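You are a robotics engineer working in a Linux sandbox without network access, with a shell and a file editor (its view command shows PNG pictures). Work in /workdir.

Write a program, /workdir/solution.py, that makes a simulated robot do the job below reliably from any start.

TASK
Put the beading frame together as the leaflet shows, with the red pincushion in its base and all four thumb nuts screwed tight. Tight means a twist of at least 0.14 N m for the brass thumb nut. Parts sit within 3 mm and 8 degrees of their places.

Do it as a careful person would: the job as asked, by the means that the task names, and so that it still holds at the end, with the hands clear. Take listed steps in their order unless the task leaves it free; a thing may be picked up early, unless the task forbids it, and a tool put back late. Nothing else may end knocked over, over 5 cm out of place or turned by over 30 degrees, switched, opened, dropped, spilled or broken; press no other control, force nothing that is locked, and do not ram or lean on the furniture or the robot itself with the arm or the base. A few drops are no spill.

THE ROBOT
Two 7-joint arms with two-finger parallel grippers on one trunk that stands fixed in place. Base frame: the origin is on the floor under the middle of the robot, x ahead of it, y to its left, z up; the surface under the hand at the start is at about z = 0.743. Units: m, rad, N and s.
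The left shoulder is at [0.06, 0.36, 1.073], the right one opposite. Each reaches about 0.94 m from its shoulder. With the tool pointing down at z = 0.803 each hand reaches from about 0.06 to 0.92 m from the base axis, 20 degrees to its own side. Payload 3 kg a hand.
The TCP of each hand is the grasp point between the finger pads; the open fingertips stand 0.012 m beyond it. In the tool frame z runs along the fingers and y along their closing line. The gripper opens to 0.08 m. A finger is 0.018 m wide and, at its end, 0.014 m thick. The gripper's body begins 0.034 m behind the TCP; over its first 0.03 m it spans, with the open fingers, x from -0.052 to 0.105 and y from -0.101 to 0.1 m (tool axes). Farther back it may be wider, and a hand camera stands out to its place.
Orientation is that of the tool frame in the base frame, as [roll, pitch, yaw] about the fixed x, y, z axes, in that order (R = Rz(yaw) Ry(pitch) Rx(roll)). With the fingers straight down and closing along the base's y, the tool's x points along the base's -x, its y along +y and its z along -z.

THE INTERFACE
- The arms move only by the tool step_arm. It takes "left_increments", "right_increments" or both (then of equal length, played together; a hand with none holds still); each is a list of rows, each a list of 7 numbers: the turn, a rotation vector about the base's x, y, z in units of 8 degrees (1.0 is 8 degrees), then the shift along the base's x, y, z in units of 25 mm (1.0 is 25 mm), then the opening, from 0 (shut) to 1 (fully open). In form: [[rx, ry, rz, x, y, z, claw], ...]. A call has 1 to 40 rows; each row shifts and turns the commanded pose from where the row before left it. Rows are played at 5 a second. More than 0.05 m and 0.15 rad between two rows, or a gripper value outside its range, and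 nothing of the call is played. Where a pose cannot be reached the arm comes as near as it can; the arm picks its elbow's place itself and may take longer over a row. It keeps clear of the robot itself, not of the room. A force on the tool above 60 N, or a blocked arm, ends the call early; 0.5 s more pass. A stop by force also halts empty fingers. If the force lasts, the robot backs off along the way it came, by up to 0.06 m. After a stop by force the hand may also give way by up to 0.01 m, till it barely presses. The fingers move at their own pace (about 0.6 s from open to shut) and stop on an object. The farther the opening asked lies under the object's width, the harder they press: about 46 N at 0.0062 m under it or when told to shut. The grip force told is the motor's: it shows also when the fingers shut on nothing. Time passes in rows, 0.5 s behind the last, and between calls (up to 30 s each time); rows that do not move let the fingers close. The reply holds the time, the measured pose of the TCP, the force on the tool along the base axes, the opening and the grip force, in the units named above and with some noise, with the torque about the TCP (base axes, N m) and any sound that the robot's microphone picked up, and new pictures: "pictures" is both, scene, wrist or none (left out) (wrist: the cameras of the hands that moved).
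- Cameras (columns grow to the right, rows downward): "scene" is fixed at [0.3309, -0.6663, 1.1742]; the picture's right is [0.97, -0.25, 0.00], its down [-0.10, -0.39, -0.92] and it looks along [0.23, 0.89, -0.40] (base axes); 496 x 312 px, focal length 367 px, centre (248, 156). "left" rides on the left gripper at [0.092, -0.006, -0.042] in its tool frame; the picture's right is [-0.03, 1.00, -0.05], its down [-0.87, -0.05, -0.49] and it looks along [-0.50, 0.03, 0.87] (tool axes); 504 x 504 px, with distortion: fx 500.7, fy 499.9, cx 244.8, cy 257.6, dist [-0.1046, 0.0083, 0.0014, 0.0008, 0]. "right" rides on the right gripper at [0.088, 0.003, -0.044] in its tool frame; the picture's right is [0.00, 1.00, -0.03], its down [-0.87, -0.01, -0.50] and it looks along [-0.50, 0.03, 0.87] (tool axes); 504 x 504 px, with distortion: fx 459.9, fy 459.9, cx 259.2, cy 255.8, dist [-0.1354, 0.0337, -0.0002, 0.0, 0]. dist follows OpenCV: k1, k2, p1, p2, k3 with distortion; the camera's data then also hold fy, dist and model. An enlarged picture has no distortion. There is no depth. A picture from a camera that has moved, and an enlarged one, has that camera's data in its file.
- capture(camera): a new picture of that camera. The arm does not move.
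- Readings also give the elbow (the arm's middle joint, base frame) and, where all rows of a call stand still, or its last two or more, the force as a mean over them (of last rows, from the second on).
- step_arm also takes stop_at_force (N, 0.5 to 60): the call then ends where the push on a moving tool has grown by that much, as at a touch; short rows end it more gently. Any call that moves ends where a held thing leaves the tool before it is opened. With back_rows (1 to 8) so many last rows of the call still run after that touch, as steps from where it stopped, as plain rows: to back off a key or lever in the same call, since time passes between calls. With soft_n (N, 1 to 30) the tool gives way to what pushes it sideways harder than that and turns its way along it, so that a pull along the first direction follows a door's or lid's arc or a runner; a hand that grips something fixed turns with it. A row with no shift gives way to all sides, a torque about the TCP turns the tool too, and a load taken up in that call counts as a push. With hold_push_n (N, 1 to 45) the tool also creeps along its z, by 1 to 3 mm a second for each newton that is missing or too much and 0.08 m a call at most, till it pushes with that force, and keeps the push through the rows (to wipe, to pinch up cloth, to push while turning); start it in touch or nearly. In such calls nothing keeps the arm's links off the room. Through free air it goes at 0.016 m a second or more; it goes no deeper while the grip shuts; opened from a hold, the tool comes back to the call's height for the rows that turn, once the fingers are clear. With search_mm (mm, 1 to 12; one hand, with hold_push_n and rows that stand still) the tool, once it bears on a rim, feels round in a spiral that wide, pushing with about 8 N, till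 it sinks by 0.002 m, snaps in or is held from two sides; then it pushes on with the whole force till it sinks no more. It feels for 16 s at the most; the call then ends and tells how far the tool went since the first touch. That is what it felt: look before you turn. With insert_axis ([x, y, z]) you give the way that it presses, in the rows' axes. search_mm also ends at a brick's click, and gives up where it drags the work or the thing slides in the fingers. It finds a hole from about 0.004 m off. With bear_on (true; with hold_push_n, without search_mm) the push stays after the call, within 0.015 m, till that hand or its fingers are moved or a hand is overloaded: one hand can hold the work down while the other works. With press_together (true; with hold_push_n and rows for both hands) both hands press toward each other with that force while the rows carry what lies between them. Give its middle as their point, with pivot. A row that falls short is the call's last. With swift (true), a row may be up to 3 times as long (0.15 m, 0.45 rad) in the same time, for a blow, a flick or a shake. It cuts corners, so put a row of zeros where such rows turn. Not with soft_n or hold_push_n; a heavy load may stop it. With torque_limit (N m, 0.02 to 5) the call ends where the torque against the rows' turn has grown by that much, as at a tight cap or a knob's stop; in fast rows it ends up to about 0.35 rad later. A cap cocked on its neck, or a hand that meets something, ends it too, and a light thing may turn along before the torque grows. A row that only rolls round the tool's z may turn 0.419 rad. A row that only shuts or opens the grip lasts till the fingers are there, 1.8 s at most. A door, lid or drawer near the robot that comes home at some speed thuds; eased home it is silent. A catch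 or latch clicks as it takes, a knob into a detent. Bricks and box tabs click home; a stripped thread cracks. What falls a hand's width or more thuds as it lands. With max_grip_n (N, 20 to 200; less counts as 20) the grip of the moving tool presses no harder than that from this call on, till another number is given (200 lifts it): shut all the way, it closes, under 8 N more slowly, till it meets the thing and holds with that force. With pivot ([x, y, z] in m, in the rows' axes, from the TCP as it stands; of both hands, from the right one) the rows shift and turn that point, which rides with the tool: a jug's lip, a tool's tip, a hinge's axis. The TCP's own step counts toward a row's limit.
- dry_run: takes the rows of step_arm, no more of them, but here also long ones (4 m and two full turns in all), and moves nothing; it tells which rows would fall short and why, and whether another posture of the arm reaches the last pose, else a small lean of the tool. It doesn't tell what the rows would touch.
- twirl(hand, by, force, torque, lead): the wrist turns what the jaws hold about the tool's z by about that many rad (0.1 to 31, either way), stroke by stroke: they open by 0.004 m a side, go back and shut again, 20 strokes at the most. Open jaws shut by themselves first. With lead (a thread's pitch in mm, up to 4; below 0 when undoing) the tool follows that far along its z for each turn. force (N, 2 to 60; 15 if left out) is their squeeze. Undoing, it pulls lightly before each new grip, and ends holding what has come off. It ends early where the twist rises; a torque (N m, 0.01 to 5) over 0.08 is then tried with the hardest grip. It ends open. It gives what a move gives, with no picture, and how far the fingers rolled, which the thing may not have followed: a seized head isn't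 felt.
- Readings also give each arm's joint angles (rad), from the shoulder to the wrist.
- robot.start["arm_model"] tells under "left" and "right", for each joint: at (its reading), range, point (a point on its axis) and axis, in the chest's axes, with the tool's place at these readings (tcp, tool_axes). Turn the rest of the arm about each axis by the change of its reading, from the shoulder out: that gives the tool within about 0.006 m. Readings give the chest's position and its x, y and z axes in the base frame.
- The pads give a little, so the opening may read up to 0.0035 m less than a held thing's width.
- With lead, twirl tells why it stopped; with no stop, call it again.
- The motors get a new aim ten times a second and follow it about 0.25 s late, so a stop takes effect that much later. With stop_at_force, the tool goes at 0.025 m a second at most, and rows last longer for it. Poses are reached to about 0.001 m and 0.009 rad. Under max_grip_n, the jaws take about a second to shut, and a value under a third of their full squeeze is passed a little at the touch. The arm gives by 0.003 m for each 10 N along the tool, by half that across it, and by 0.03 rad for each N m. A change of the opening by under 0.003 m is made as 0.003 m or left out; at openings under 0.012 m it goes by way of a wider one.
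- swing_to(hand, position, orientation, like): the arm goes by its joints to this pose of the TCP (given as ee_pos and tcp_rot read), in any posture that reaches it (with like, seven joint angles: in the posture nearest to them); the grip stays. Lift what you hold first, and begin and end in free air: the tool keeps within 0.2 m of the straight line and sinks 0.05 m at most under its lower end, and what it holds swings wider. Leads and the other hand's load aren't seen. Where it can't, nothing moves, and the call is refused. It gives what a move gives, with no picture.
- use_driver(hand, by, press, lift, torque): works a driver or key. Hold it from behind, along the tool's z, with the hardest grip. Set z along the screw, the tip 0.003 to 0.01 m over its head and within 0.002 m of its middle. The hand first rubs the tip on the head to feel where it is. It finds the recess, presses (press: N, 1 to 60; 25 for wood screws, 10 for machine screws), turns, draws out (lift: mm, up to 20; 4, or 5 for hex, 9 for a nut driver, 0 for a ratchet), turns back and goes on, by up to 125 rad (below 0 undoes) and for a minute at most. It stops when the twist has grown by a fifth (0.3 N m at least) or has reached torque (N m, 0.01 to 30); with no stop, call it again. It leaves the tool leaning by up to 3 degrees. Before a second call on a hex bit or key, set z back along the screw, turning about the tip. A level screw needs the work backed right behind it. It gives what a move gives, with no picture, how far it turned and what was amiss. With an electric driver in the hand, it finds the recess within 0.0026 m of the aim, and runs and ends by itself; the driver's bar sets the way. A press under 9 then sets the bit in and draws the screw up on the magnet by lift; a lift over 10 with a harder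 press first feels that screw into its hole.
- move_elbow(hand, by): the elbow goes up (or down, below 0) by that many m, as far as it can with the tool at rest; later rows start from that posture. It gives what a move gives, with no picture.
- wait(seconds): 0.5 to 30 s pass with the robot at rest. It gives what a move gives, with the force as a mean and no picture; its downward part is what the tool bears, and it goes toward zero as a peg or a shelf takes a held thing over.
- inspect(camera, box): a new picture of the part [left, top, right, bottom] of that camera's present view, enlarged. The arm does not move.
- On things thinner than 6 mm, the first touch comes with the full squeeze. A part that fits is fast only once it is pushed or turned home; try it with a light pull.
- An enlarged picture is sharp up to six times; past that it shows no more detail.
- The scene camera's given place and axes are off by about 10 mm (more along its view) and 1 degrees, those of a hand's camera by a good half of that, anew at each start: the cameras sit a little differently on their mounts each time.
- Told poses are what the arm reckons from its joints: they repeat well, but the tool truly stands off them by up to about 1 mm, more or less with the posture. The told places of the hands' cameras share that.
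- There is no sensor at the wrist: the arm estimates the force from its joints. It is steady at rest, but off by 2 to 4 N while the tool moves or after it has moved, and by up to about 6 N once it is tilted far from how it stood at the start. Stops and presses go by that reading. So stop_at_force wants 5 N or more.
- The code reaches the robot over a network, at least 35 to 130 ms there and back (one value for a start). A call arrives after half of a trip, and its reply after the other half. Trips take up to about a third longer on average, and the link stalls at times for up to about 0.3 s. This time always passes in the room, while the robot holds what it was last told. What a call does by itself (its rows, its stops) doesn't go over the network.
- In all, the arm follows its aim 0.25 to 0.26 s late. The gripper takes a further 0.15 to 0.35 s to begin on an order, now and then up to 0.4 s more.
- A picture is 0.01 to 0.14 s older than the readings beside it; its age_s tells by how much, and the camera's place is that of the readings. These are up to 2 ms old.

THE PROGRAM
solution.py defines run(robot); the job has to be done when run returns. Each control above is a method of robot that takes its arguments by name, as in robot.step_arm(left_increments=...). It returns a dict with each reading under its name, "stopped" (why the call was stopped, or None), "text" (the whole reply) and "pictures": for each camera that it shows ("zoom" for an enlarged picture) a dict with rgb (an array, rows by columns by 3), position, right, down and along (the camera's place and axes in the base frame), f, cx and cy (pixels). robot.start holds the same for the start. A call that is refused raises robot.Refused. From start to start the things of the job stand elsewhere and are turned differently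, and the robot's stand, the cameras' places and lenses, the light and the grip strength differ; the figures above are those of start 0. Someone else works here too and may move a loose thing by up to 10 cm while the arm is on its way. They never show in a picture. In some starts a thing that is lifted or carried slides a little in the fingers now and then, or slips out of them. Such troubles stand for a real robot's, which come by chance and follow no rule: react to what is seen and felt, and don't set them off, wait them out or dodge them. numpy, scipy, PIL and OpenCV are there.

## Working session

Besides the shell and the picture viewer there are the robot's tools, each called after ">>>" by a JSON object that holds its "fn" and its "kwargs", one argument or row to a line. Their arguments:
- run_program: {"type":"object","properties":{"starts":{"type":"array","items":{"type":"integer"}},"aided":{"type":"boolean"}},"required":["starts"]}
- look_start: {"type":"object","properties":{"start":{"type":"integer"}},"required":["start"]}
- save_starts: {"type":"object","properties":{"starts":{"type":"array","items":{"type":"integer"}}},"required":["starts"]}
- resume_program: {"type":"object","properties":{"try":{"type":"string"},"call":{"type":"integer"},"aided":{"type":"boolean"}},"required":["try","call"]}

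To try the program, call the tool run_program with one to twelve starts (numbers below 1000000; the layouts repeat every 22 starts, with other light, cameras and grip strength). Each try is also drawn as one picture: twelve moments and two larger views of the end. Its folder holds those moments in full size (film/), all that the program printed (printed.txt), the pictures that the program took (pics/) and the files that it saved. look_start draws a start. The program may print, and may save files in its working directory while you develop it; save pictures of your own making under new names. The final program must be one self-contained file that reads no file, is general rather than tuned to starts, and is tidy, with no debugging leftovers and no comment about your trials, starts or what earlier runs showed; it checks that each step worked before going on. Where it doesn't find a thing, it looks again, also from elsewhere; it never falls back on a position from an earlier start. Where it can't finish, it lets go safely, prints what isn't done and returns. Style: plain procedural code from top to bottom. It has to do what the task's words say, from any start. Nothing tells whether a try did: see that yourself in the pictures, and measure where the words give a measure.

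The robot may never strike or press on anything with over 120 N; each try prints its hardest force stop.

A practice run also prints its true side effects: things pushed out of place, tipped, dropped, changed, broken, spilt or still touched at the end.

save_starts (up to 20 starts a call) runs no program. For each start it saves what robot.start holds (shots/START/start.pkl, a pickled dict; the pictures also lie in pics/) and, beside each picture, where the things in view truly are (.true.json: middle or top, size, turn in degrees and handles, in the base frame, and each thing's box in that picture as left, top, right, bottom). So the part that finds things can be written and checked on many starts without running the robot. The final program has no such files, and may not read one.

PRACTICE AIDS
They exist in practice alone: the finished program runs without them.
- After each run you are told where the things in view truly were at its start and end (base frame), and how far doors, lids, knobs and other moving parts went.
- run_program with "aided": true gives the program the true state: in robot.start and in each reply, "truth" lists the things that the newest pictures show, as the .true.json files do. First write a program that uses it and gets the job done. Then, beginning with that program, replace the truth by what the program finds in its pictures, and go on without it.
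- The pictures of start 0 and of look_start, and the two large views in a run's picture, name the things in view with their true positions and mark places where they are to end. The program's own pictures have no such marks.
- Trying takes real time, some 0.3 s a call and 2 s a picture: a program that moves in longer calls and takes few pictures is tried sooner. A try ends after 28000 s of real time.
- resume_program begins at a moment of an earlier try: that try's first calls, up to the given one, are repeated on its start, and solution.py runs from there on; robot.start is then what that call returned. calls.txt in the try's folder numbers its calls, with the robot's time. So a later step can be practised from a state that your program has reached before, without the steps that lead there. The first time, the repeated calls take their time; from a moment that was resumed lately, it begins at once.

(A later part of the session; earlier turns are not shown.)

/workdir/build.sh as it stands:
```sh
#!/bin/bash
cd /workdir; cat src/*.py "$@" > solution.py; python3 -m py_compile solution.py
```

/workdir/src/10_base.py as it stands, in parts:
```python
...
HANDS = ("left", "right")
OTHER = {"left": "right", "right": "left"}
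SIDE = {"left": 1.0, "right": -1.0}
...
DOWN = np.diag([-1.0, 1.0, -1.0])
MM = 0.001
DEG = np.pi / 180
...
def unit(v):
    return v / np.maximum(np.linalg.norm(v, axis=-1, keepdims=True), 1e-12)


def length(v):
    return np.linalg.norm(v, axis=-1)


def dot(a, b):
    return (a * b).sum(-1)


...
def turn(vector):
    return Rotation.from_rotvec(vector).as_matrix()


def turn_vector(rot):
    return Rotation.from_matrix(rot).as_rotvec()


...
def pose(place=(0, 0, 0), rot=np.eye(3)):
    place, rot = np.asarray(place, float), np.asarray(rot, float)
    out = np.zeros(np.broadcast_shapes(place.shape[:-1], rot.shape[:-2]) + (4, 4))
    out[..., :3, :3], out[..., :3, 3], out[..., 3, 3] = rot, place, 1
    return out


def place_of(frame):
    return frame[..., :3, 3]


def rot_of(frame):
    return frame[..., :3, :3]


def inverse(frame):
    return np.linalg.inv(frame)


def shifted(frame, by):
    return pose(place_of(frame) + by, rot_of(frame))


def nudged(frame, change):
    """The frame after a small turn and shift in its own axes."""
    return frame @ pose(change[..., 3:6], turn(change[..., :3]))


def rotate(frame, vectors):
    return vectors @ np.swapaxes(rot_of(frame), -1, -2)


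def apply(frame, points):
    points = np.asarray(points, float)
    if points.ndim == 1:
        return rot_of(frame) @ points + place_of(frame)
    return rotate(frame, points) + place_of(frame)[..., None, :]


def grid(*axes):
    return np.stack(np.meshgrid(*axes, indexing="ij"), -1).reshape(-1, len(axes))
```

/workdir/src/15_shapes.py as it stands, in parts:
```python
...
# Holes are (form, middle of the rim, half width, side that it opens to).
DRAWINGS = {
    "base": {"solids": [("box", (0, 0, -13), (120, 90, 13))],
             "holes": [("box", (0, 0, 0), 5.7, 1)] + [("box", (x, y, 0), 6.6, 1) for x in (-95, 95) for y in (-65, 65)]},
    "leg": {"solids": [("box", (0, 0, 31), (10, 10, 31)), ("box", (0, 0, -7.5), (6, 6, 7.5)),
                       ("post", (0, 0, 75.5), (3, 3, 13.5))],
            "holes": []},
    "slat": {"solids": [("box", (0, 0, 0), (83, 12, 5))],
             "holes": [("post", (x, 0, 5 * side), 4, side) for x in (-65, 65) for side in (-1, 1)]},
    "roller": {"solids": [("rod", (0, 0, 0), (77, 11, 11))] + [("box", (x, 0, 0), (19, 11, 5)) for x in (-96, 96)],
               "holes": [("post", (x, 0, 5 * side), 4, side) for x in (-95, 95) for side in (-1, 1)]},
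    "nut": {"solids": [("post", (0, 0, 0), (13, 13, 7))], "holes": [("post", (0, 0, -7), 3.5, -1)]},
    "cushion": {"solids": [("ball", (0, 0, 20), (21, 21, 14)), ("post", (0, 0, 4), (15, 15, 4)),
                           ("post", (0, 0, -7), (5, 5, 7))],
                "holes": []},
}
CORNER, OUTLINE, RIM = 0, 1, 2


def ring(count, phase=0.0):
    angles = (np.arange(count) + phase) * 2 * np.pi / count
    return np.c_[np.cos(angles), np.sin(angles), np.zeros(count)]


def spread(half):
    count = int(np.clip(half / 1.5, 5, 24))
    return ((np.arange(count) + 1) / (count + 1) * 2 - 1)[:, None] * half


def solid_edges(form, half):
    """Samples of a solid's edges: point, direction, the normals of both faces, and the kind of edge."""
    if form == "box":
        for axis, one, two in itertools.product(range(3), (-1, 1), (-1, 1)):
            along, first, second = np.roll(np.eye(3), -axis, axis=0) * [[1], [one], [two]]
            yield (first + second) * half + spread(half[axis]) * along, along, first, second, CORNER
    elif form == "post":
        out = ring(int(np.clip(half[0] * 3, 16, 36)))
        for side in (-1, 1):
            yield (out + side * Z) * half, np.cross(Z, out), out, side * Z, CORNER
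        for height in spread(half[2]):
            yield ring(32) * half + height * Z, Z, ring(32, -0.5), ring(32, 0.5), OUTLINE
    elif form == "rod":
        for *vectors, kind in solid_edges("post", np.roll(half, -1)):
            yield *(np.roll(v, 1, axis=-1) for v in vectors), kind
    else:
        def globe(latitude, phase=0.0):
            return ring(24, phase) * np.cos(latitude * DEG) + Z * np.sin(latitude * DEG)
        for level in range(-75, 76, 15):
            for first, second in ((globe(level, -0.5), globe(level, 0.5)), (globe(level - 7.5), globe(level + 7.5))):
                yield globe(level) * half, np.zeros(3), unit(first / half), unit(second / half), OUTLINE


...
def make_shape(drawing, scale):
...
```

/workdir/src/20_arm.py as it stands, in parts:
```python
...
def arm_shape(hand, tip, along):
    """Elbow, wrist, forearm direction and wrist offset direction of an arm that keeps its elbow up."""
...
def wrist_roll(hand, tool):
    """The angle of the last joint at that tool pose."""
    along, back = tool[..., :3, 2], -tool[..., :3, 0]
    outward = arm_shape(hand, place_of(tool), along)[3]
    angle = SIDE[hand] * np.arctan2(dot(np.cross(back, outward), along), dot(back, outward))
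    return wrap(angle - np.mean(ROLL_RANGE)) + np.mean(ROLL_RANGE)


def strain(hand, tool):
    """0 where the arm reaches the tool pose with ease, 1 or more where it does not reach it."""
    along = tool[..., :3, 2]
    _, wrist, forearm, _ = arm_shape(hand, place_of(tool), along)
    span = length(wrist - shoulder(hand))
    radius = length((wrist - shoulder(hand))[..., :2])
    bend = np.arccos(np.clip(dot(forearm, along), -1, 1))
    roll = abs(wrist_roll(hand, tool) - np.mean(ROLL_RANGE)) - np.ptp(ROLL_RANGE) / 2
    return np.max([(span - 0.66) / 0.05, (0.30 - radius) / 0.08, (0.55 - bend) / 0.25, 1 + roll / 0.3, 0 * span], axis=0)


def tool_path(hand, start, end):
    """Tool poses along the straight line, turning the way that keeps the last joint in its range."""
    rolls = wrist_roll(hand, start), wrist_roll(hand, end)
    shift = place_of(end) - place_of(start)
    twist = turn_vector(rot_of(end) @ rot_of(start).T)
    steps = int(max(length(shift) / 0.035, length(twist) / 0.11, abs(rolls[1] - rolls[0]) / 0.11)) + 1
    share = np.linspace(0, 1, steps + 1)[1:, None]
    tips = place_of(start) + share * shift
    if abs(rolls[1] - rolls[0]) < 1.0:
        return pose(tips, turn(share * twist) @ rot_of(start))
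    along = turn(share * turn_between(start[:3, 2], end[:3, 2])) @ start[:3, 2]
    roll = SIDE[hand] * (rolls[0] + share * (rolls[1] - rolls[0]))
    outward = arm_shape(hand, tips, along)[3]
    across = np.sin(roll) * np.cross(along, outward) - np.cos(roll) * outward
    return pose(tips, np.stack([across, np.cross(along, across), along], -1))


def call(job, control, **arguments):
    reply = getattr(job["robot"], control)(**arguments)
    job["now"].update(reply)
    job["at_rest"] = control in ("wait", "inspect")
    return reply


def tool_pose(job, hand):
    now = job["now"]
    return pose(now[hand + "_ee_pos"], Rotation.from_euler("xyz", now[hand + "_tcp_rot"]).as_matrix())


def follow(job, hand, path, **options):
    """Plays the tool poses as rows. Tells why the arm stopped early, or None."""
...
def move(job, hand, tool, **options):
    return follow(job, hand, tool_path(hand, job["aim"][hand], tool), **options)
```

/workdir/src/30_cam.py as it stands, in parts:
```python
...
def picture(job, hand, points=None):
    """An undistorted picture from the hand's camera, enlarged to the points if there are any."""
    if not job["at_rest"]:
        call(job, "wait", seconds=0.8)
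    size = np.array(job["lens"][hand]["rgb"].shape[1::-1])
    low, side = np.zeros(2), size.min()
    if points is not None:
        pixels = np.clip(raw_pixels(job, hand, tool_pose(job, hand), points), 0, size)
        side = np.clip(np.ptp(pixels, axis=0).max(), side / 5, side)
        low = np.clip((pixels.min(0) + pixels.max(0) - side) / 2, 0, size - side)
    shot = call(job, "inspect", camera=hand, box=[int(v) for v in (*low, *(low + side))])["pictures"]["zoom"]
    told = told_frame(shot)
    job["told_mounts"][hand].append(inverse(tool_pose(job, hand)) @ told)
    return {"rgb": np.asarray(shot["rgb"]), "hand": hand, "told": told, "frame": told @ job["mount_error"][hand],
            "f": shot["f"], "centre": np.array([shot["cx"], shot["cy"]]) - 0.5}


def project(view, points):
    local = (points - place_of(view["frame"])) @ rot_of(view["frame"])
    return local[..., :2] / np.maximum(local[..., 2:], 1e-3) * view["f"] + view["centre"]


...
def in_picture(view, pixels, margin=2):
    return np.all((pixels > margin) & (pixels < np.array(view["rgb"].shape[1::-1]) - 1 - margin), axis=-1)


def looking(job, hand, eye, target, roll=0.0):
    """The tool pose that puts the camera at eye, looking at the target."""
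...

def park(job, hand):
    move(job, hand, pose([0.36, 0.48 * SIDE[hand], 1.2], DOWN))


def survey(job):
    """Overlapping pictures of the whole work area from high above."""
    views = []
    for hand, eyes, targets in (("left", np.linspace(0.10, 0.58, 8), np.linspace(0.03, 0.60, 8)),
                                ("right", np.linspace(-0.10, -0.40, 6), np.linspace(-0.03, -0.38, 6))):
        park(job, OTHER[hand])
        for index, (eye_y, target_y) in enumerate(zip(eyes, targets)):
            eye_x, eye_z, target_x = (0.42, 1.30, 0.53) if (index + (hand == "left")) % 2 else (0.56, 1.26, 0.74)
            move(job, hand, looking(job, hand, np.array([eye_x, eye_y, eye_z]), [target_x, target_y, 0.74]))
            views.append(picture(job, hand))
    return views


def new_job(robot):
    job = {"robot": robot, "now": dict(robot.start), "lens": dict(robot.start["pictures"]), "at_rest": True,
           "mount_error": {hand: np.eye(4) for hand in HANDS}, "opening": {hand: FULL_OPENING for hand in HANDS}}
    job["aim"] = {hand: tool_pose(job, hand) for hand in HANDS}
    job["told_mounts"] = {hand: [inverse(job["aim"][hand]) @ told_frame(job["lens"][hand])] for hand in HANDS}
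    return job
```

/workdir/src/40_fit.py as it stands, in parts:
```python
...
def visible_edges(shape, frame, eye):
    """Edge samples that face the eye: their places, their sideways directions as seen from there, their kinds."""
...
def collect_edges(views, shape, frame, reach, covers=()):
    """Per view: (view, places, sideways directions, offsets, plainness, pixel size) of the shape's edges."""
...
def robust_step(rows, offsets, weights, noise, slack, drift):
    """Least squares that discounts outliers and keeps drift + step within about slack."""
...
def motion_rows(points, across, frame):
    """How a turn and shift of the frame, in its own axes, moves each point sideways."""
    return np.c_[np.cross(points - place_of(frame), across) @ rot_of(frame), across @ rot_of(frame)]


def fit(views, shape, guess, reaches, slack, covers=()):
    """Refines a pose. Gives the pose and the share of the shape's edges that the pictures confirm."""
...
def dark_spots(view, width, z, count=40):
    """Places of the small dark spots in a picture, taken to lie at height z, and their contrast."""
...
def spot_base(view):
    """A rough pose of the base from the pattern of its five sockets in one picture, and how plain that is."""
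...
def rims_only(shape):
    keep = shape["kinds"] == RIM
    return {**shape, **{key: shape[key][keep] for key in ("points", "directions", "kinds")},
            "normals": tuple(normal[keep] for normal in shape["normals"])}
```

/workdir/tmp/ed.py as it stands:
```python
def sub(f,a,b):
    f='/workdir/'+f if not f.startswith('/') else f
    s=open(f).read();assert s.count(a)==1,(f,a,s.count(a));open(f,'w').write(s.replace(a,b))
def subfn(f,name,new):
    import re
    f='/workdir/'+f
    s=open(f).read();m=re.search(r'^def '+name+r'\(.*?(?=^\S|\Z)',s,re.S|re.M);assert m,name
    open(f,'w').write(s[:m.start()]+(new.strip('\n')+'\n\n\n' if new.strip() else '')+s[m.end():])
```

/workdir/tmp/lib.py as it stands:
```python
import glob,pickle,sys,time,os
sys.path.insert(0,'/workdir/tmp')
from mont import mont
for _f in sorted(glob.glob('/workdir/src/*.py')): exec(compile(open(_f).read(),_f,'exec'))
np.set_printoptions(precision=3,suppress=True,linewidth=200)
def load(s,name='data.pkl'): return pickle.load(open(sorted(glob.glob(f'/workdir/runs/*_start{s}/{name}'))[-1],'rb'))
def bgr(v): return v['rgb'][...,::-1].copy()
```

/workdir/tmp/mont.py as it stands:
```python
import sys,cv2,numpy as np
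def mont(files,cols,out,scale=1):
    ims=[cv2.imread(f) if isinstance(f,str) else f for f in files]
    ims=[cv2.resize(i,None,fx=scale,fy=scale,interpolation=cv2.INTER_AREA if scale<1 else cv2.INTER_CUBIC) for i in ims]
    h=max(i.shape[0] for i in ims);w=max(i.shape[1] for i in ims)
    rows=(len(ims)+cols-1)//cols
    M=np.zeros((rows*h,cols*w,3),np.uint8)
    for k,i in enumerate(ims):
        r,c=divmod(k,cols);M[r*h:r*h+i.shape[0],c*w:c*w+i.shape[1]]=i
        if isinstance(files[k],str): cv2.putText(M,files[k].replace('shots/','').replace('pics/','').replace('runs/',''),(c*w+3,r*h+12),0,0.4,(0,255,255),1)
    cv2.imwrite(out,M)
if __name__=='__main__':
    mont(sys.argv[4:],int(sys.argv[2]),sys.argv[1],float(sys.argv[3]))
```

```bash
cd /workdir
cat >> tmp/lib.py <<'E'
def overlay(v,items,k=1):
    im=cv2.resize(bgr(v),None,fx=k,fy=k,interpolation=cv2.INTER_CUBIC)
    for sh,f in items:
        P=visible_edges(sh,f,place_of(v['frame']))[0]
        for q in project(v,P):
            if abs(q).max()<2000: cv2.circle(im,tuple((((q+.5)*k-.5)*16).astype(int).tolist()),14,(0,255,0),-1,cv2.LINE_AA,4)
    return im
def paramfit(groups,draw,p,reaches=(2,1.5,1,1,.6,.6)):
    p=np.array(p,float)
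    for reach in reaches:
        A=[];b=[];w=[]
        for gi,g in enumerate(groups):
            views,f,s=g;sh=make_shape(draw(p+1e-4),s);D=[(make_shape(draw(p+1e-4+1e-6*e),s)['points']-sh['points'])/1e-9 for e in np.eye(len(p))]
            for v,P,N,off,pl,px in collect_edges(views,sh,f,reach*MM):
                idx=length(apply(inverse(f),P)[:,None]-sh['points']).argmin(1)
                r=np.zeros((len(P),len(p)+6*len(groups)));r[:,:len(p)]=np.array([dot(rotate(f,d[idx]),N) for d in D]).T
                r[:,len(p)+6*gi:len(p)+6*gi+6]=motion_rows(P,N,f);A.append(r);b.append(off);w.append(pl)
        st=robust_step(np.vstack(A),np.concatenate(b),np.concatenate(w),.3*reach*MM,np.r_[[.002]*len(p),np.tile([.03]*3+[.002]*3,len(groups))],0)
        p+=st[:len(p)]*1e3
        for gi,g in enumerate(groups): g[1]=nudged(g[1],st[len(p)+6*gi:len(p)+6*gi+6])
    return p
E
cat > tmp/g1.py <<'E'
import sys;sys.path.insert(0,'/workdir/tmp')
from lib import *
np.set_printoptions(precision=2)
defs={
'leg':('frame leg','legs',lambda p:{"solids":[("box",(0,0,p[1]/2),(p[0],p[0],p[1]/2)),("post",(0,0,p[1]+p[3]/2),(p[2],p[2],p[3]/2))],"holes":[]},[10,62,3,27],-37,0),
'slat':('side slat','bars',lambda p:{"solids":[("box",(0,0,0),p[:3])],"holes":[("post",(x*p[3],0,p[2]),p[4],1) for x in(-1,1)]},[83,12,5,65,4],0,90),
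'roller':('taped roller','bars',lambda p:{"solids":[("rod",(0,0,0),(p[0],p[1],p[1]))]+[("box",(x*(p[0]+p[2])/2,0,0),((p[2]-p[0])/2,p[3],p[4])) for x in(-1,1)],"holes":[("post",(x*p[5],0,p[4]),p[6],1) for x in(-1,1)]},[73,11,115,11,5,95,4],0,0),
'nut':('brass thumb nut','nut',lambda p:{"solids":[("post",(0,0,0),(p[0],p[0],p[1])),("post",(0,0,p[3]),(p[2],p[2],.01))],"holes":[]},[13,6.5,12,7],0,0),
'cushion':('red pincushion','cushion',lambda p:{"solids":[("ball",(0,0,20),(p[0],p[0],p[1])),("post",(0,0,p[3]),(p[2],p[2],.01))],"holes":[]},[21,13,5,34],-10,0)}
ims=[]
for kind,(name,grp,draw,p,dz,dy) in defs.items():
    G=[];T=[]
    for s in (0,2,5,20,21):
        d=load(s);sc=d['job']['scale']
        for n,c,V in d['near']:
            if n!=grp: continue
            for t in d['truth'][name]:
                if t['tilt'] or (kind=='nut' and length(c-t['centre'])>.001): continue
                f0=pose(np.array(t['centre'])+Z*dz*MM*sc,turn(Z*(t['yaw']+dy)*DEG))
                f,q=fit(V,make_shape(draw(np.array(p,float)),sc),f0,(3,2,2,1.5),[.01,.01,.03,.002,.002,.001]);G.append([V,f,sc]);T.append(f0)
    p=paramfit(G,draw,p,(3,2,2,1.5,1,1,.7,.7));print(kind,p,np.mean([place_of(g[1])-place_of(t) for g,t in zip(G,T)],0)*1e3,np.std([place_of(g[1])-place_of(t) for g,t in zip(G,T)],0)*1e3)
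    ims.append(overlay(G[0][0][0],[(make_shape(draw(p),g[2]),g[1]) for g in G if g[0] is G[0][0]]))
mont(ims,3,'tmp/m1.png')
E
time python3 tmp/g1.py
```

```text
leg [ 9.71 59.18  2.95 27.99] [-0.24  0.08  0.54] [0.34 0.47 0.33]
slat [82.88 11.95  4.98 65.04  3.77] [-0.07 -0.29 -0.09] [0.3  0.63 0.48]Traceback (most recent call last):
  File "/workdir/tmp/g1.py", line 21, in <module>
    p=paramfit(G,draw,p,(3,2,2,1.5,1,1,.7,.7));print(kind,p,np.mean([place_of(g[1])-place_of(t) for g,t in zip(G,T)],0)*1e3,np.std([place_of(g[1])-place_of(t) for g,t in zip(G,T)],0)*1e3)
  File "/workdir/tmp/lib.py", line 20, in paramfit
    views,f,s=g;sh=make_shape(draw(p+1e-4),s);D=[(make_shape(draw(p+1e-4+1e-6*e),s)['points']-sh['points'])/1e-9 for e in np.eye(len(p))]
                                                  ~~~~~~~~~~~~~~~~~~~~~~~~~~~~~~~~~~~~~~~~~~~^~~~~~~~~~~~~
ValueError: operands could not be broadcast together with shapes (1074,3) (1082,3) 

real	0m5.331s
user	0m6.730s
sys	0m0.438s
```

View /workdir/tmp/m1.png

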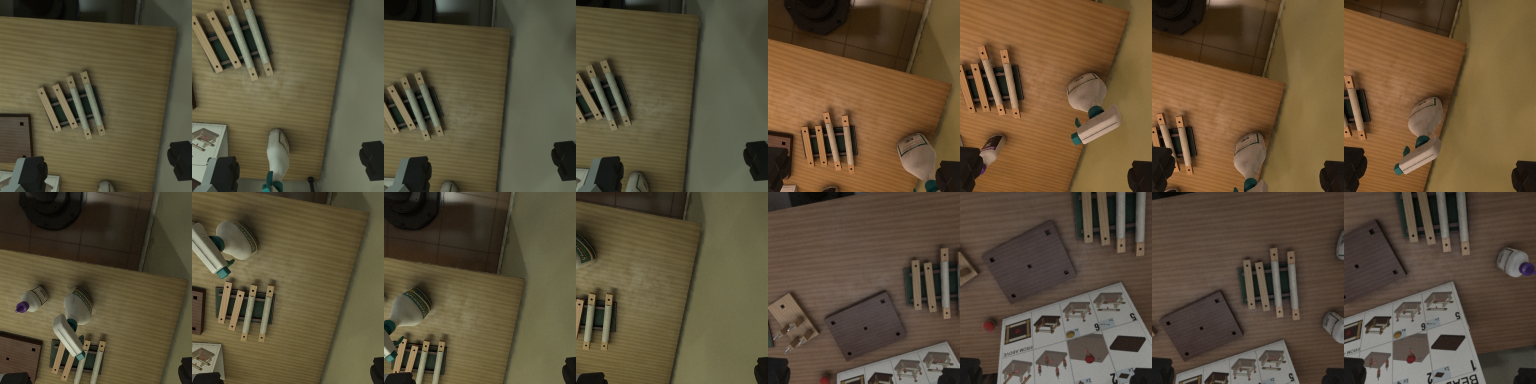

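```bash
cd /workdir; sed -i 's/\[73,11,115,11,5,95,4\]/[74.1,11,115,11,5,95,4]/' tmp/g1.py; python3 tmp/g1.py
```

```text
leg [ 9.71 59.18  2.95 27.99] [-0.24  0.08  0.54] [0.34 0.47 0.33]
slat [82.88 11.95  4.98 65.04  3.77] [-0.07 -0.29 -0.09] [0.3  0.63 0.48]
roller [ 74.93  11.58 114.95  10.89   6.    95.08   3.79] [-0.21 -0.01  0.  ] [0.26 0.58 0.4 ]
nut [12.06  7.4  12.07  7.38] [-0.21 -0.18 -0.07] [0.44 0.54 0.67]
cushion [21.87 15.21  5.15 34.56] [ 0.01 -0.05  0.82] [0.38 0.42 0.29]
```

View /workdir/tmp/m1.png

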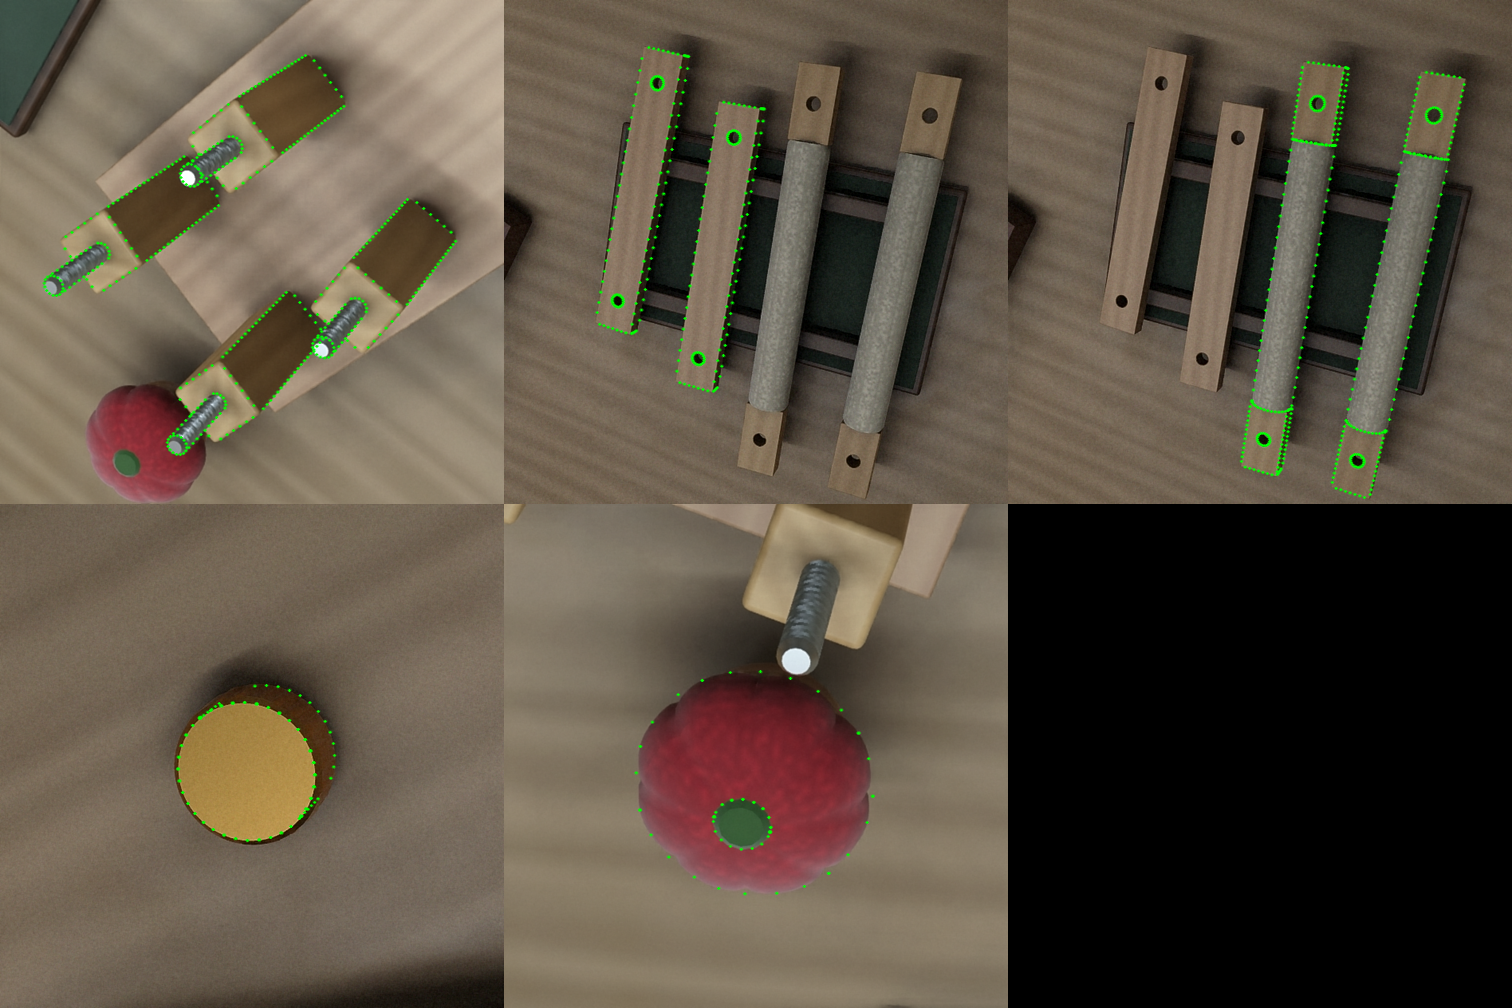

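```bash
cd /workdir; python3 - <<'E'
import sys,re;sys.path.insert(0,'/workdir/tmp')
from ed import *
s=open('src/15_shapes.py').read()
a=s.index('DRAWINGS = {');b=s.index('CORNER, OUTLINE')
s=s[:a]+'''DRAWINGS = {
    "base": {"solids": [("box", (0, 0, -13), (120, 90, 13))],
             "holes": [("box", (0, 0, 0), 5.7, 1)] + [("box", (x, y, 0), 6.6, 1) for x in (-95, 95) for y in (-65, 65)]},
    "leg": {"solids": [("box", (0, 0, 30), (9.8, 9.8, 29.8)), ("box", (0, 0, -8), (6, 6, 8)),
                       ("post", (0, 0, 73.5), (3, 3, 13.7)), ("post", (0, 0, 87.6), (2.2, 2.2, 0.4))],
            "holes": []},
    "slat": {"solids": [("box", (0, 0, 0), (83, 12, 5))],
             "holes": [("post", (x, 0, 5 * side), 3.8, side) for x in (-65, 65) for side in (-1, 1)]},
    "roller": {"solids": [("rod", (0, 0, 0), (75, 11.5, 11.5))] + [("box", (x, 0, 0), (20, 11, 6)) for x in (-95, 95)],
               "holes": [("post", (x, 0, 6 * side), 3.8, side) for x in (-95, 95) for side in (-1, 1)]},
    "nut": {"solids": [("post", (0, 0, -0.5), (13, 13, 6.5)), ("post", (0, 0, 6.5), (12.05, 12.05, 0.5))],
            "holes": [("post", (0, 0, -7), 3.8, -1)]},
    "cushion": {"solids": [("ball", (0, 0, 20), (21.8, 21.8, 14.5)), ("post", (0, 0, 4), (15, 15, 4)),
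                           ("post", (0, 0, -7), (5, 5, 7)), ("post", (0, 0, 34.4), (5.1, 5.1, 0.3))],
                "holes": []},
}
'''+s[b:]
open('src/15_shapes.py','w').write(s)
sub('src/15_shapes.py','''        for side in (-1, 1):
            yield (out + side * Z) * half, np.cross(Z, out), out, side * Z, CORNER
        for height in spread(half[2]):
            yield ring(32) * half + height * Z, Z, ring(32, -0.5), ring(32, 0.5), OUTLINE
''','''        yield (out + Z) * half, np.cross(Z, out), out if half[2] > 1 else Z, Z, CORNER
        if half[2] > 1:
            yield (out - Z) * half, np.cross(Z, out), out, -Z, CORNER
            for height in spread(half[2]):
                yield ring(32) * half + height * Z, Z, ring(32, -0.5), ring(32, 0.5), OUTLINE
''')
sub('src/20_arm.py','''def call(job''','''def joint_axes(job, hand):
    """Direction and a point of each joint's axis as the arm stands now."""
    model, chain, axes = job["now"]["arm_model"][hand], pose(job["now"]["chest position"]), []
    for axis, point, change in zip(unit(np.array(model["axis"])), np.array(model["point"]),
                                   np.subtract(job["now"][hand + "_joint angles"], model["at"])):
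        axes.append((rotate(chain, axis), apply(chain, point)))
        chain = chain @ pose(point, turn(axis * change)) @ pose(-point)
    return axes


def call(job''')
sub('src/30_cam.py','''np.array([shot["cx"], shot["cy"]]) - 0.5}''','''np.array([shot["cx"], shot["cy"]]) - 0.5, "joints": joint_axes(job, hand)}''')
subfn('src/30_cam.py','park','''
def park(job, hand):
    move(job, hand, pose([0.34, 0.37 * SIDE[hand], 1.2], DOWN))
''')
subfn('src/30_cam.py','survey','''
def survey(job):
    """Overlapping pictures from high above, as far to each side of the base as the kit may lie."""
    views, best = [], (None, None, 0.0)
    for hand, extent in (("left", 0.33), ("right", 0.42)):
        park(job, OTHER[hand])
        for index in range(8 if hand == "left" else 6):
            aside = 0.10 + 0.07 * index
            if index > 3 and (best[2] < 0.1 or aside > SIDE[hand] * best[0][1, 3] + extent):
                break
            eye_x, eye_z, target_x = (0.42, 1.30, 0.55) if index % 2 else (0.56, 1.26, 0.74)
            eye, target = np.array([eye_x, SIDE[hand] * aside, eye_z]), [target_x, SIDE[hand] * (0.03 + 0.09 * index), 0.74]
            move(job, hand, looking(job, hand, eye, target))
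            views.append(picture(job, hand))
            best = max(best, spot_base(views[-1]), key=lambda found: found[2])
    return views, best[0] if best[2] > 0.1 else None


def views_round_base(job, hand, base):
    """Pictures of the base from several sides, with the hand pointing at it and rolling about its own axis."""
    target, side, views = place_of(base), SIDE[hand], []
    corners = apply(base, grid([-0.125, 0.125], [-0.095, 0.095], [0]))
    leans = grid(np.linspace(-0.8, 0.8, 17), np.linspace(-0.8, 0.8, 17), [0])
    leans = leans[length(leans) <= 0.81]
    for distance, lean, rolls in ((0.31, (0, 0), (1.4, 0, -1.5, -3)), (0.33, (0.5, -0.3), (-2.2,)),
                                  (0.42, (0.4, 0.5), (-2.8, -0.8, 1.2)), (0.33, (-0.3, 0.5), (0,))):
        options = []
        for extra in (0, 0.04, 0.08, 0.12, 0.16):
            along = unit(leans - Z)
            tips = target - (distance + extra) * along
            tools = np.array([rolled(hand, tips, along, roll) for roll in rolls])
            lowest = tips[:, 2] - 0.1 * length(along[:, :2]) + 0.03
            misfit = length(leans[:, :2] - np.multiply(lean, [1, -side])) + 3 * extra
            misfit += 10 * np.maximum(strain(hand, tools).max(0) - 0.8, 0) + 100 * np.maximum(1.05 - np.minimum(lowest, tips[:, 2] - 0.012), 0)
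            options.append((misfit.min(), tools[:, misfit.argmin()]))
        for tool in min(options, key=lambda option: option[0])[1]:
            move(job, hand, tool)
            views.append(picture(job, hand, corners))
    return views
''')
sub('src/20_arm.py','''    roll = SIDE[hand] * (rolls[0] + share * (rolls[1] - rolls[0]))
    outward = arm_shape(hand, tips, along)[3]
    across = np.sin(roll) * np.cross(along, outward) - np.cos(roll) * outward
    return pose(tips, np.stack([across, np.cross(along, across), along], -1))
''','''    return rolled(hand, tips, along, rolls[0] + share * (rolls[1] - rolls[0]))
''')
sub('src/20_arm.py','''def strain(''','''def rolled(hand, tip, along, roll):
    """The tool pose with that tip, direction and angle of the last joint."""
    outward = arm_shape(hand, tip, along)[3]
    across = SIDE[hand] * np.sin(roll) * np.cross(along, outward) - np.cos(roll) * outward
    return pose(tip, np.stack([across, np.cross(along, across), along], -1))


def strain(''')
subfn('src/40_fit.py','calibrate','''
def sight_sockets(view, base, scale):
    """Which of the base's sockets a picture shows, and where they are in the camera's frame."""
    sockets = np.array([hole[1] for hole in DRAWINGS["base"]["holes"]]) * MM * scale
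    spots, contrast = dark_spots(view, 12.5 * MM, base[2, 3])
    misses = spots - apply(base, sockets)[:, None]
    merit = contrast * np.exp(-(length(misses) / 0.025) ** 2)
    seen = (merit.max(1) > 0.05) & in_picture(view, project(view, spots[merit.argmax(1)]), 15)
    if seen.sum() < 3:
        return None
    pixels = project(view, spots[merit.argmax(1)][seen])
    change = least_squares(lambda c: np.r_[(project(view, apply(nudged(base, c), sockets[seen])) - pixels).ravel(), 30 * c],
                           np.zeros(6)).x
    frame, score = fit([view], rims_only(make_shape(DRAWINGS["base"], scale)), nudged(base, change), (3, 2, 1, 1), [0.05] * 6)
    return (seen, apply(inverse(view["frame"]) @ frame, sockets[seen])) if score > 0.55 else None


def calibrate(job, views, base):
    """Finds how both hand cameras truly sit, the base's pose and the kit's scale from pictures of the base."""
    sockets, scale = np.array([hole[1] for hole in DRAWINGS["base"]["holes"]]) * MM, 0.965
    sightings = [(view, *found) for view in views if (found := sight_sockets(view, base, scale))]
    if any(sum(view["hand"] == hand for view, *_ in sightings) < 5 for hand in HANDS):
        return False
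    errors = {hand: np.eye(4) for hand in HANDS}
    # Unknowns: the base and its scale, each hand's camera mount and joint offsets, and a little jitter per picture.
    slack = np.r_[1e-6, 1e-6, [0.05] * 5, np.tile([0.02] * 6 + [0.0015] * 6, 2),
                  np.tile([0.0002] * 3 + [0.0001] * 3, len(sightings))]
    for noise in (20, 5, 3, 2, 2):
        rows, offsets = [], []
        for index, (view, seen, local) in enumerate(sightings):
            camera, first = view["told"] @ errors[view["hand"]], 7 + 12 * HANDS.index(view["hand"])
            points = apply(base, sockets[seen] * scale)
            for axis in rot_of(camera).T[:2]:
                across = unit(np.cross(rotate(camera, local), axis))
                block = np.zeros((len(points), len(slack)))
                block[:, :7] = np.c_[motion_rows(points, across, base), dot(points - place_of(base), across)]
                for column in (first, 31 + 6 * index):
                    block[:, column:column + 6] = -motion_rows(points, across, camera)
                for joint, (direction, pivot) in enumerate(view["joints"][:6]):
                    block[:, first + 6 + joint] = -dot(np.cross(direction, points - pivot), across)
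                rows.append(block)
                offsets.append(dot(apply(camera, local) - points, across))
        step = robust_step(np.vstack(rows), np.concatenate(offsets), 5000.0, noise * MM, slack, 0)
        errors = {hand: nudged(errors[hand], step[7 + 12 * k:13 + 12 * k]) for k, hand in enumerate(HANDS)}
        base, scale = nudged(base, step[:6]), scale * (1 + step[6])
    for view in views:
        view["frame"] = view["told"] @ errors[view["hand"]]
    job.update(mount_error=errors, base=base, scale=scale, table=base[2, 3] - 26 * MM * scale,
               shapes={kind: make_shape(drawing, scale) for kind, drawing in DRAWINGS.items()})
    return True
''')
E
cat > dev/exp1.py <<'E'
def run(robot):
    import pickle
    np.set_printoptions(precision=2,suppress=True,linewidth=200)
    LOG=open('log.txt','w')
    def log(*a): print(*a,file=LOG,flush=True)
    job=new_job(robot);out={}
    for h in HANDS: move(job,h,shifted(job['aim'][h],Z*(1.15-job['aim'][h][2,3])))
    V,base=survey(job);out['survey']=V;out['cal']=[]
    for h in('right','left'):
        park(job,OTHER[h]);out['cal']+=views_round_base(job,h,base)
    log(calibrate(job,V+out['cal'],base),job['scale'],place_of(job['base']))
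    s=job['scale']*MM;SH=job['shapes'];base=job['base']
    def truth(name): return [t for t in job['now']['truth'] if t['name']==name]
    T0={n:truth(n) for n in('frame leg','side slat','taped roller','brass thumb nut','red pincushion')}
    def up(h,z=.95): move(job,h,shifted(job['aim'][h],Z*(z-job['aim'][h][2,3])))
    def go(h,T):
        up(h,max(.95,T[2,3]));move(job,h,shifted(T,Z*max(0,.95-T[2,3])));move(job,h,T)
    def grip(h,w,**k): job['opening'][h]=w;follow(job,h,[job['aim'][h]]*2,**k)
    def settle(h,T):
        move(job,h,T)
        for i in range(8):
            call(job,'wait',seconds=.5);N=tool_pose(job,h);e=place_of(T)-place_of(N);r=turn_vector(rot_of(T)@rot_of(N).T)
            if length(e[:2])<.3*MM and length(r)<.005: break
            A=job['aim'][h];move(job,h,pose(place_of(A)+.6*e,turn(.5*r)@rot_of(A)))
        log('  settle',i,e*1e3,r*1e3)
    def look(h,T,sh,f,r,slack=[.02,.02,.1,.002,.002,.002],c=None):
        c=place_of(f) if c is None else c
        vs=[]
        for d in(T[:3,1]*.06+Z*.11,Z*.06):
            go(h,shifted(T,d)) if not vs else move(job,h,shifted(T,d));vs.append(picture(job,h,c+r*np.r_[np.eye(3),-np.eye(3)]))
        g,q=fit(vs,sh,f,(3,2,1.5,1,.7,.5),slack);log('  look',(place_of(g)-place_of(f))*1e3,turn_vector(rot_of(g)@rot_of(f).T)/DEG,round(q,2));out.setdefault('looks',[]).append((vs,g));return g
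    def best(h,Ts): return min(Ts,key=lambda T:abs(wrist_roll(h,T)+.3))
    def side(h,kind,G):
        o=OTHER[h];T=pose([.5,-.08*SIDE[o],1.05],DOWN);move(job,h,T);own=picture(job,h);Tm=tool_pose(job,h);f=Tm@inverse(G)
        g,q=fit([own],SH[kind],f,(2,1.5,1,.7,.5),[.03]*3+[.001]*3);log('  inhand',place_of(inverse(Tm)@g)*1e3-place_of(inverse(G))*1e3,turn_vector(rot_of(inverse(Tm)@g@G))/DEG,q)
        if kind not in out:
            move(job,o,looking(job,o,np.array([.5,.2*SIDE[o],1.04]),[.5,-.08*SIDE[o],1.03],-SIDE[o]*np.pi/2))
            out[kind]=(own,picture(job,o,np.array([.5,-.08*SIDE[o],1.04])+.06*np.r_[np.eye(3),-np.eye(3)]),f);park(job,o)
    def fr(h): return np.array(job['now'][h+'_wrist_force'])
    def lower(h,T,frm):
        settle(h,shifted(T,Z*frm));f0=fr(h)
        r=move(job,h,shifted(T,-Z*.004),stop_at_force=8);log('  lower',r,(place_of(tool_pose(job,h))-place_of(T))*1e3,fr(h)-f0,extra())
        for F in(8,20,40):
            r=follow(job,h,[job['aim'][h]]*6,hold_push_n=F,**({'search_mm':3} if F==8 else {}));job['aim'][h]=tool_pose(job,h);log('  push',F,r,(place_of(tool_pose(job,h))-place_of(T))*1e3,fr(h)-f0,extra())
    def extra(): return [l for l in job['now']['text'].split('\n') if not l.startswith(('left_','right_','chest','left joints','right joints'))]
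    def transfer(h,kind,f,Gs,goals,w,frm,r):
        log(kind,h);park(job,OTHER[h]);job['opening'][h]=w+.02
        G=min(Gs,key=lambda G:abs(wrist_roll(h,f@G)+.3));f=look(h,f@G,SH[kind],f,r,c=place_of(f@G))
        settle(h,f@G);grip(h,0);log('  grip',job['now'][h+'_grip_width'],job['now'][h+'_grip_force']);up(h);side(h,kind,G)
        goal=min(goals,key=lambda g:abs(wrist_roll(h,base@g@G)+.3))
        if kind in('leg','cushion'): b=look(h,shifted(base@goal@G,Z*.02),rims_only(SH['base']),base,.02,[1e-5,1e-5,1e-3,.002,.002,.002],place_of(base@goal))
        else: b=base;go(h,shifted(b@goal@G,Z*.05))
        lower(h,b@goal@G,frm)
        if kind=='nut':
            for k in range(3):
                call(job,'twirl',hand=h,by=20,force=15,torque=TQ.pop(0) if k==0 else .2,lead=1.0);job['aim'][h]=tool_pose(job,h)
                log('  twirl',(place_of(tool_pose(job,h))-place_of(b@goal@G))*1e3,job['now'][h+'_grip_width'],extra(),[(t['centre'],t['yaw']) for t in truth('brass thumb nut') if t['centre'][2]>.8])
                if job['now']['stopped']: break
        grip(h,w+.015);up(h)
    def yaws(n,z): return [pose([0,0,z],turn(Z*k*2*np.pi/n)@DOWN) for k in range(n)]
    def at(x,y,z,n,a=0): return [pose(np.array([x,y,z])*s,turn(Z*(a+k*2*np.pi/n))) for k in range(n)]
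    def tf(t,dz,dy=0): return pose(np.array(t['centre'])+Z*dz*s,turn(Z*(t['yaw']+dy)*DEG))
    TQ=[.2,.3,.5,1.0]
    try:
        transfer('right','cushion',tf(T0['red pincushion'][0],-10),yaws(8,22*s),at(0,0,0,8),.044,.017,.04)
        for t,(x,y) in zip(T0['frame leg'][::-1],grid([-95,95],[-65,65])): transfer('right','leg',tf(t,-36),yaws(4,56*s),at(x,y,0,4),.02,.019,.05)
        for t,x in zip(T0['side slat'],(-95,95)): transfer('left','slat',tf(t,0,90),yaws(2,.004),at(x,0,65,2,np.pi/2),.018,.031,.09)
        for t,y in zip(T0['taped roller'],(-65,65)): transfer('left','roller',tf(t,0),yaws(2,.002),at(0,y,76,2),.016,.021,.11)
        for t,(x,y) in zip(T0['brass thumb nut'],grid([-95,95],[-65,65])): transfer('right','nut',tf(t,0),yaws(8,.0075),at(x,y,89,8),.026,.009,.03)
    finally:
        out['job']={k:v for k,v in job.items() if k!='robot'}
        for v in out['survey']+out['cal']+[v for l in out['looks'] for v in l[0]]: v.pop('shades',None)
        pickle.dump(out,open('exp.pkl','wb'))
E
./build.sh dev/exp1.py
```

```text
(no output)
```

>>> {"fn": "run_program", "kwargs": {
  "starts": [2],
  "aided": true
}}

```text
start 2: the program ran to its end; ended at 1440 s after 831 calls; force stops 6, the hardest at 231 N; side effects: frame nut was dropped, not set down; picture: runs/011_start2/film.png
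truly, at the start (base frame, m): red pincushion middle [0.514, -0.284, 0.757], turned 91.0 degrees; frame leg middle [0.697, -0.159, 0.79], turned 87.0 degrees; frame leg middle [0.695, -0.215, 0.79], turned -107.0 degrees; frame leg middle [0.642, -0.157, 0.79], turned -93.0 degrees; frame leg middle [0.639, -0.213, 0.79], turned -97.0 degrees; side slat middle [0.568, 0.21, 0.757], turned 111.0 degrees; taped roller middle [0.56, 0.315, 0.763], turned -163.0 degrees; side slat middle [0.555, 0.266, 0.757], turned 113.0 degrees; taped roller middle [0.546, 0.362, 0.763], turned 17.0 degrees; brass thumb nut middle [0.492, -0.082, 0.74], turned 163.0 degrees; brass thumb nut middle [0.671, -0.418, 0.74], turned 166.0 degrees; brass thumb nut middle [0.626, -0.354, 0.75], turned 2.0 degrees; brass thumb nut middle [0.758, -0.231, 0.74], turned 142.0 degrees; nut board middle [0.623, -0.312, 0.738], turned -101.0 degrees; bar board middle [0.568, 0.29, 0.743], turned -73.0 degrees; pink flower trim middle [0.591, -0.513, 0.752], turned -20.0 degrees
truly, at the end (base frame, m): red pincushion middle [0.691, -0.011, 0.768], turned 78.0 degrees; frame leg middle [0.738, 0.059, 0.769], turned -134.0 degrees; frame leg middle [0.551, 0.175, 0.744], turned -87.0 degrees; frame leg middle [0.606, -0.087, 0.796], turned -104.0 degrees; frame leg middle [0.731, -0.118, 0.796], turned -104.0 degrees; side slat middle [0.668, -0.103, 0.823], turned 76.0 degrees; taped roller middle [0.814, 0.024, 0.744], turned 85.0 degrees; side slat middle [0.795, 0.092, 0.771], turned 130.0 degrees; taped roller middle [0.528, 0.436, 0.744], turned 16.0 degrees; brass thumb nut middle [0.732, -0.196, 0.74], turned -62.0 degrees; brass thumb nut middle [0.606, -0.087, 0.855], turned 141.0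 degrees; brass thumb nut middle [0.604, 0.002, 0.766], turned -107.0 degrees; brass thumb nut middle [0.656, 0.11, 0.766], turned 62.0 degrees; beading frame base middle [0.691, -0.011, 0.746], turned -104.0 degrees; bar board middle [0.575, 0.311, 0.743], turned -74.0 degrees; leaflet middle [0.924, 0.0, 0.872], turned -95.0 degrees
```

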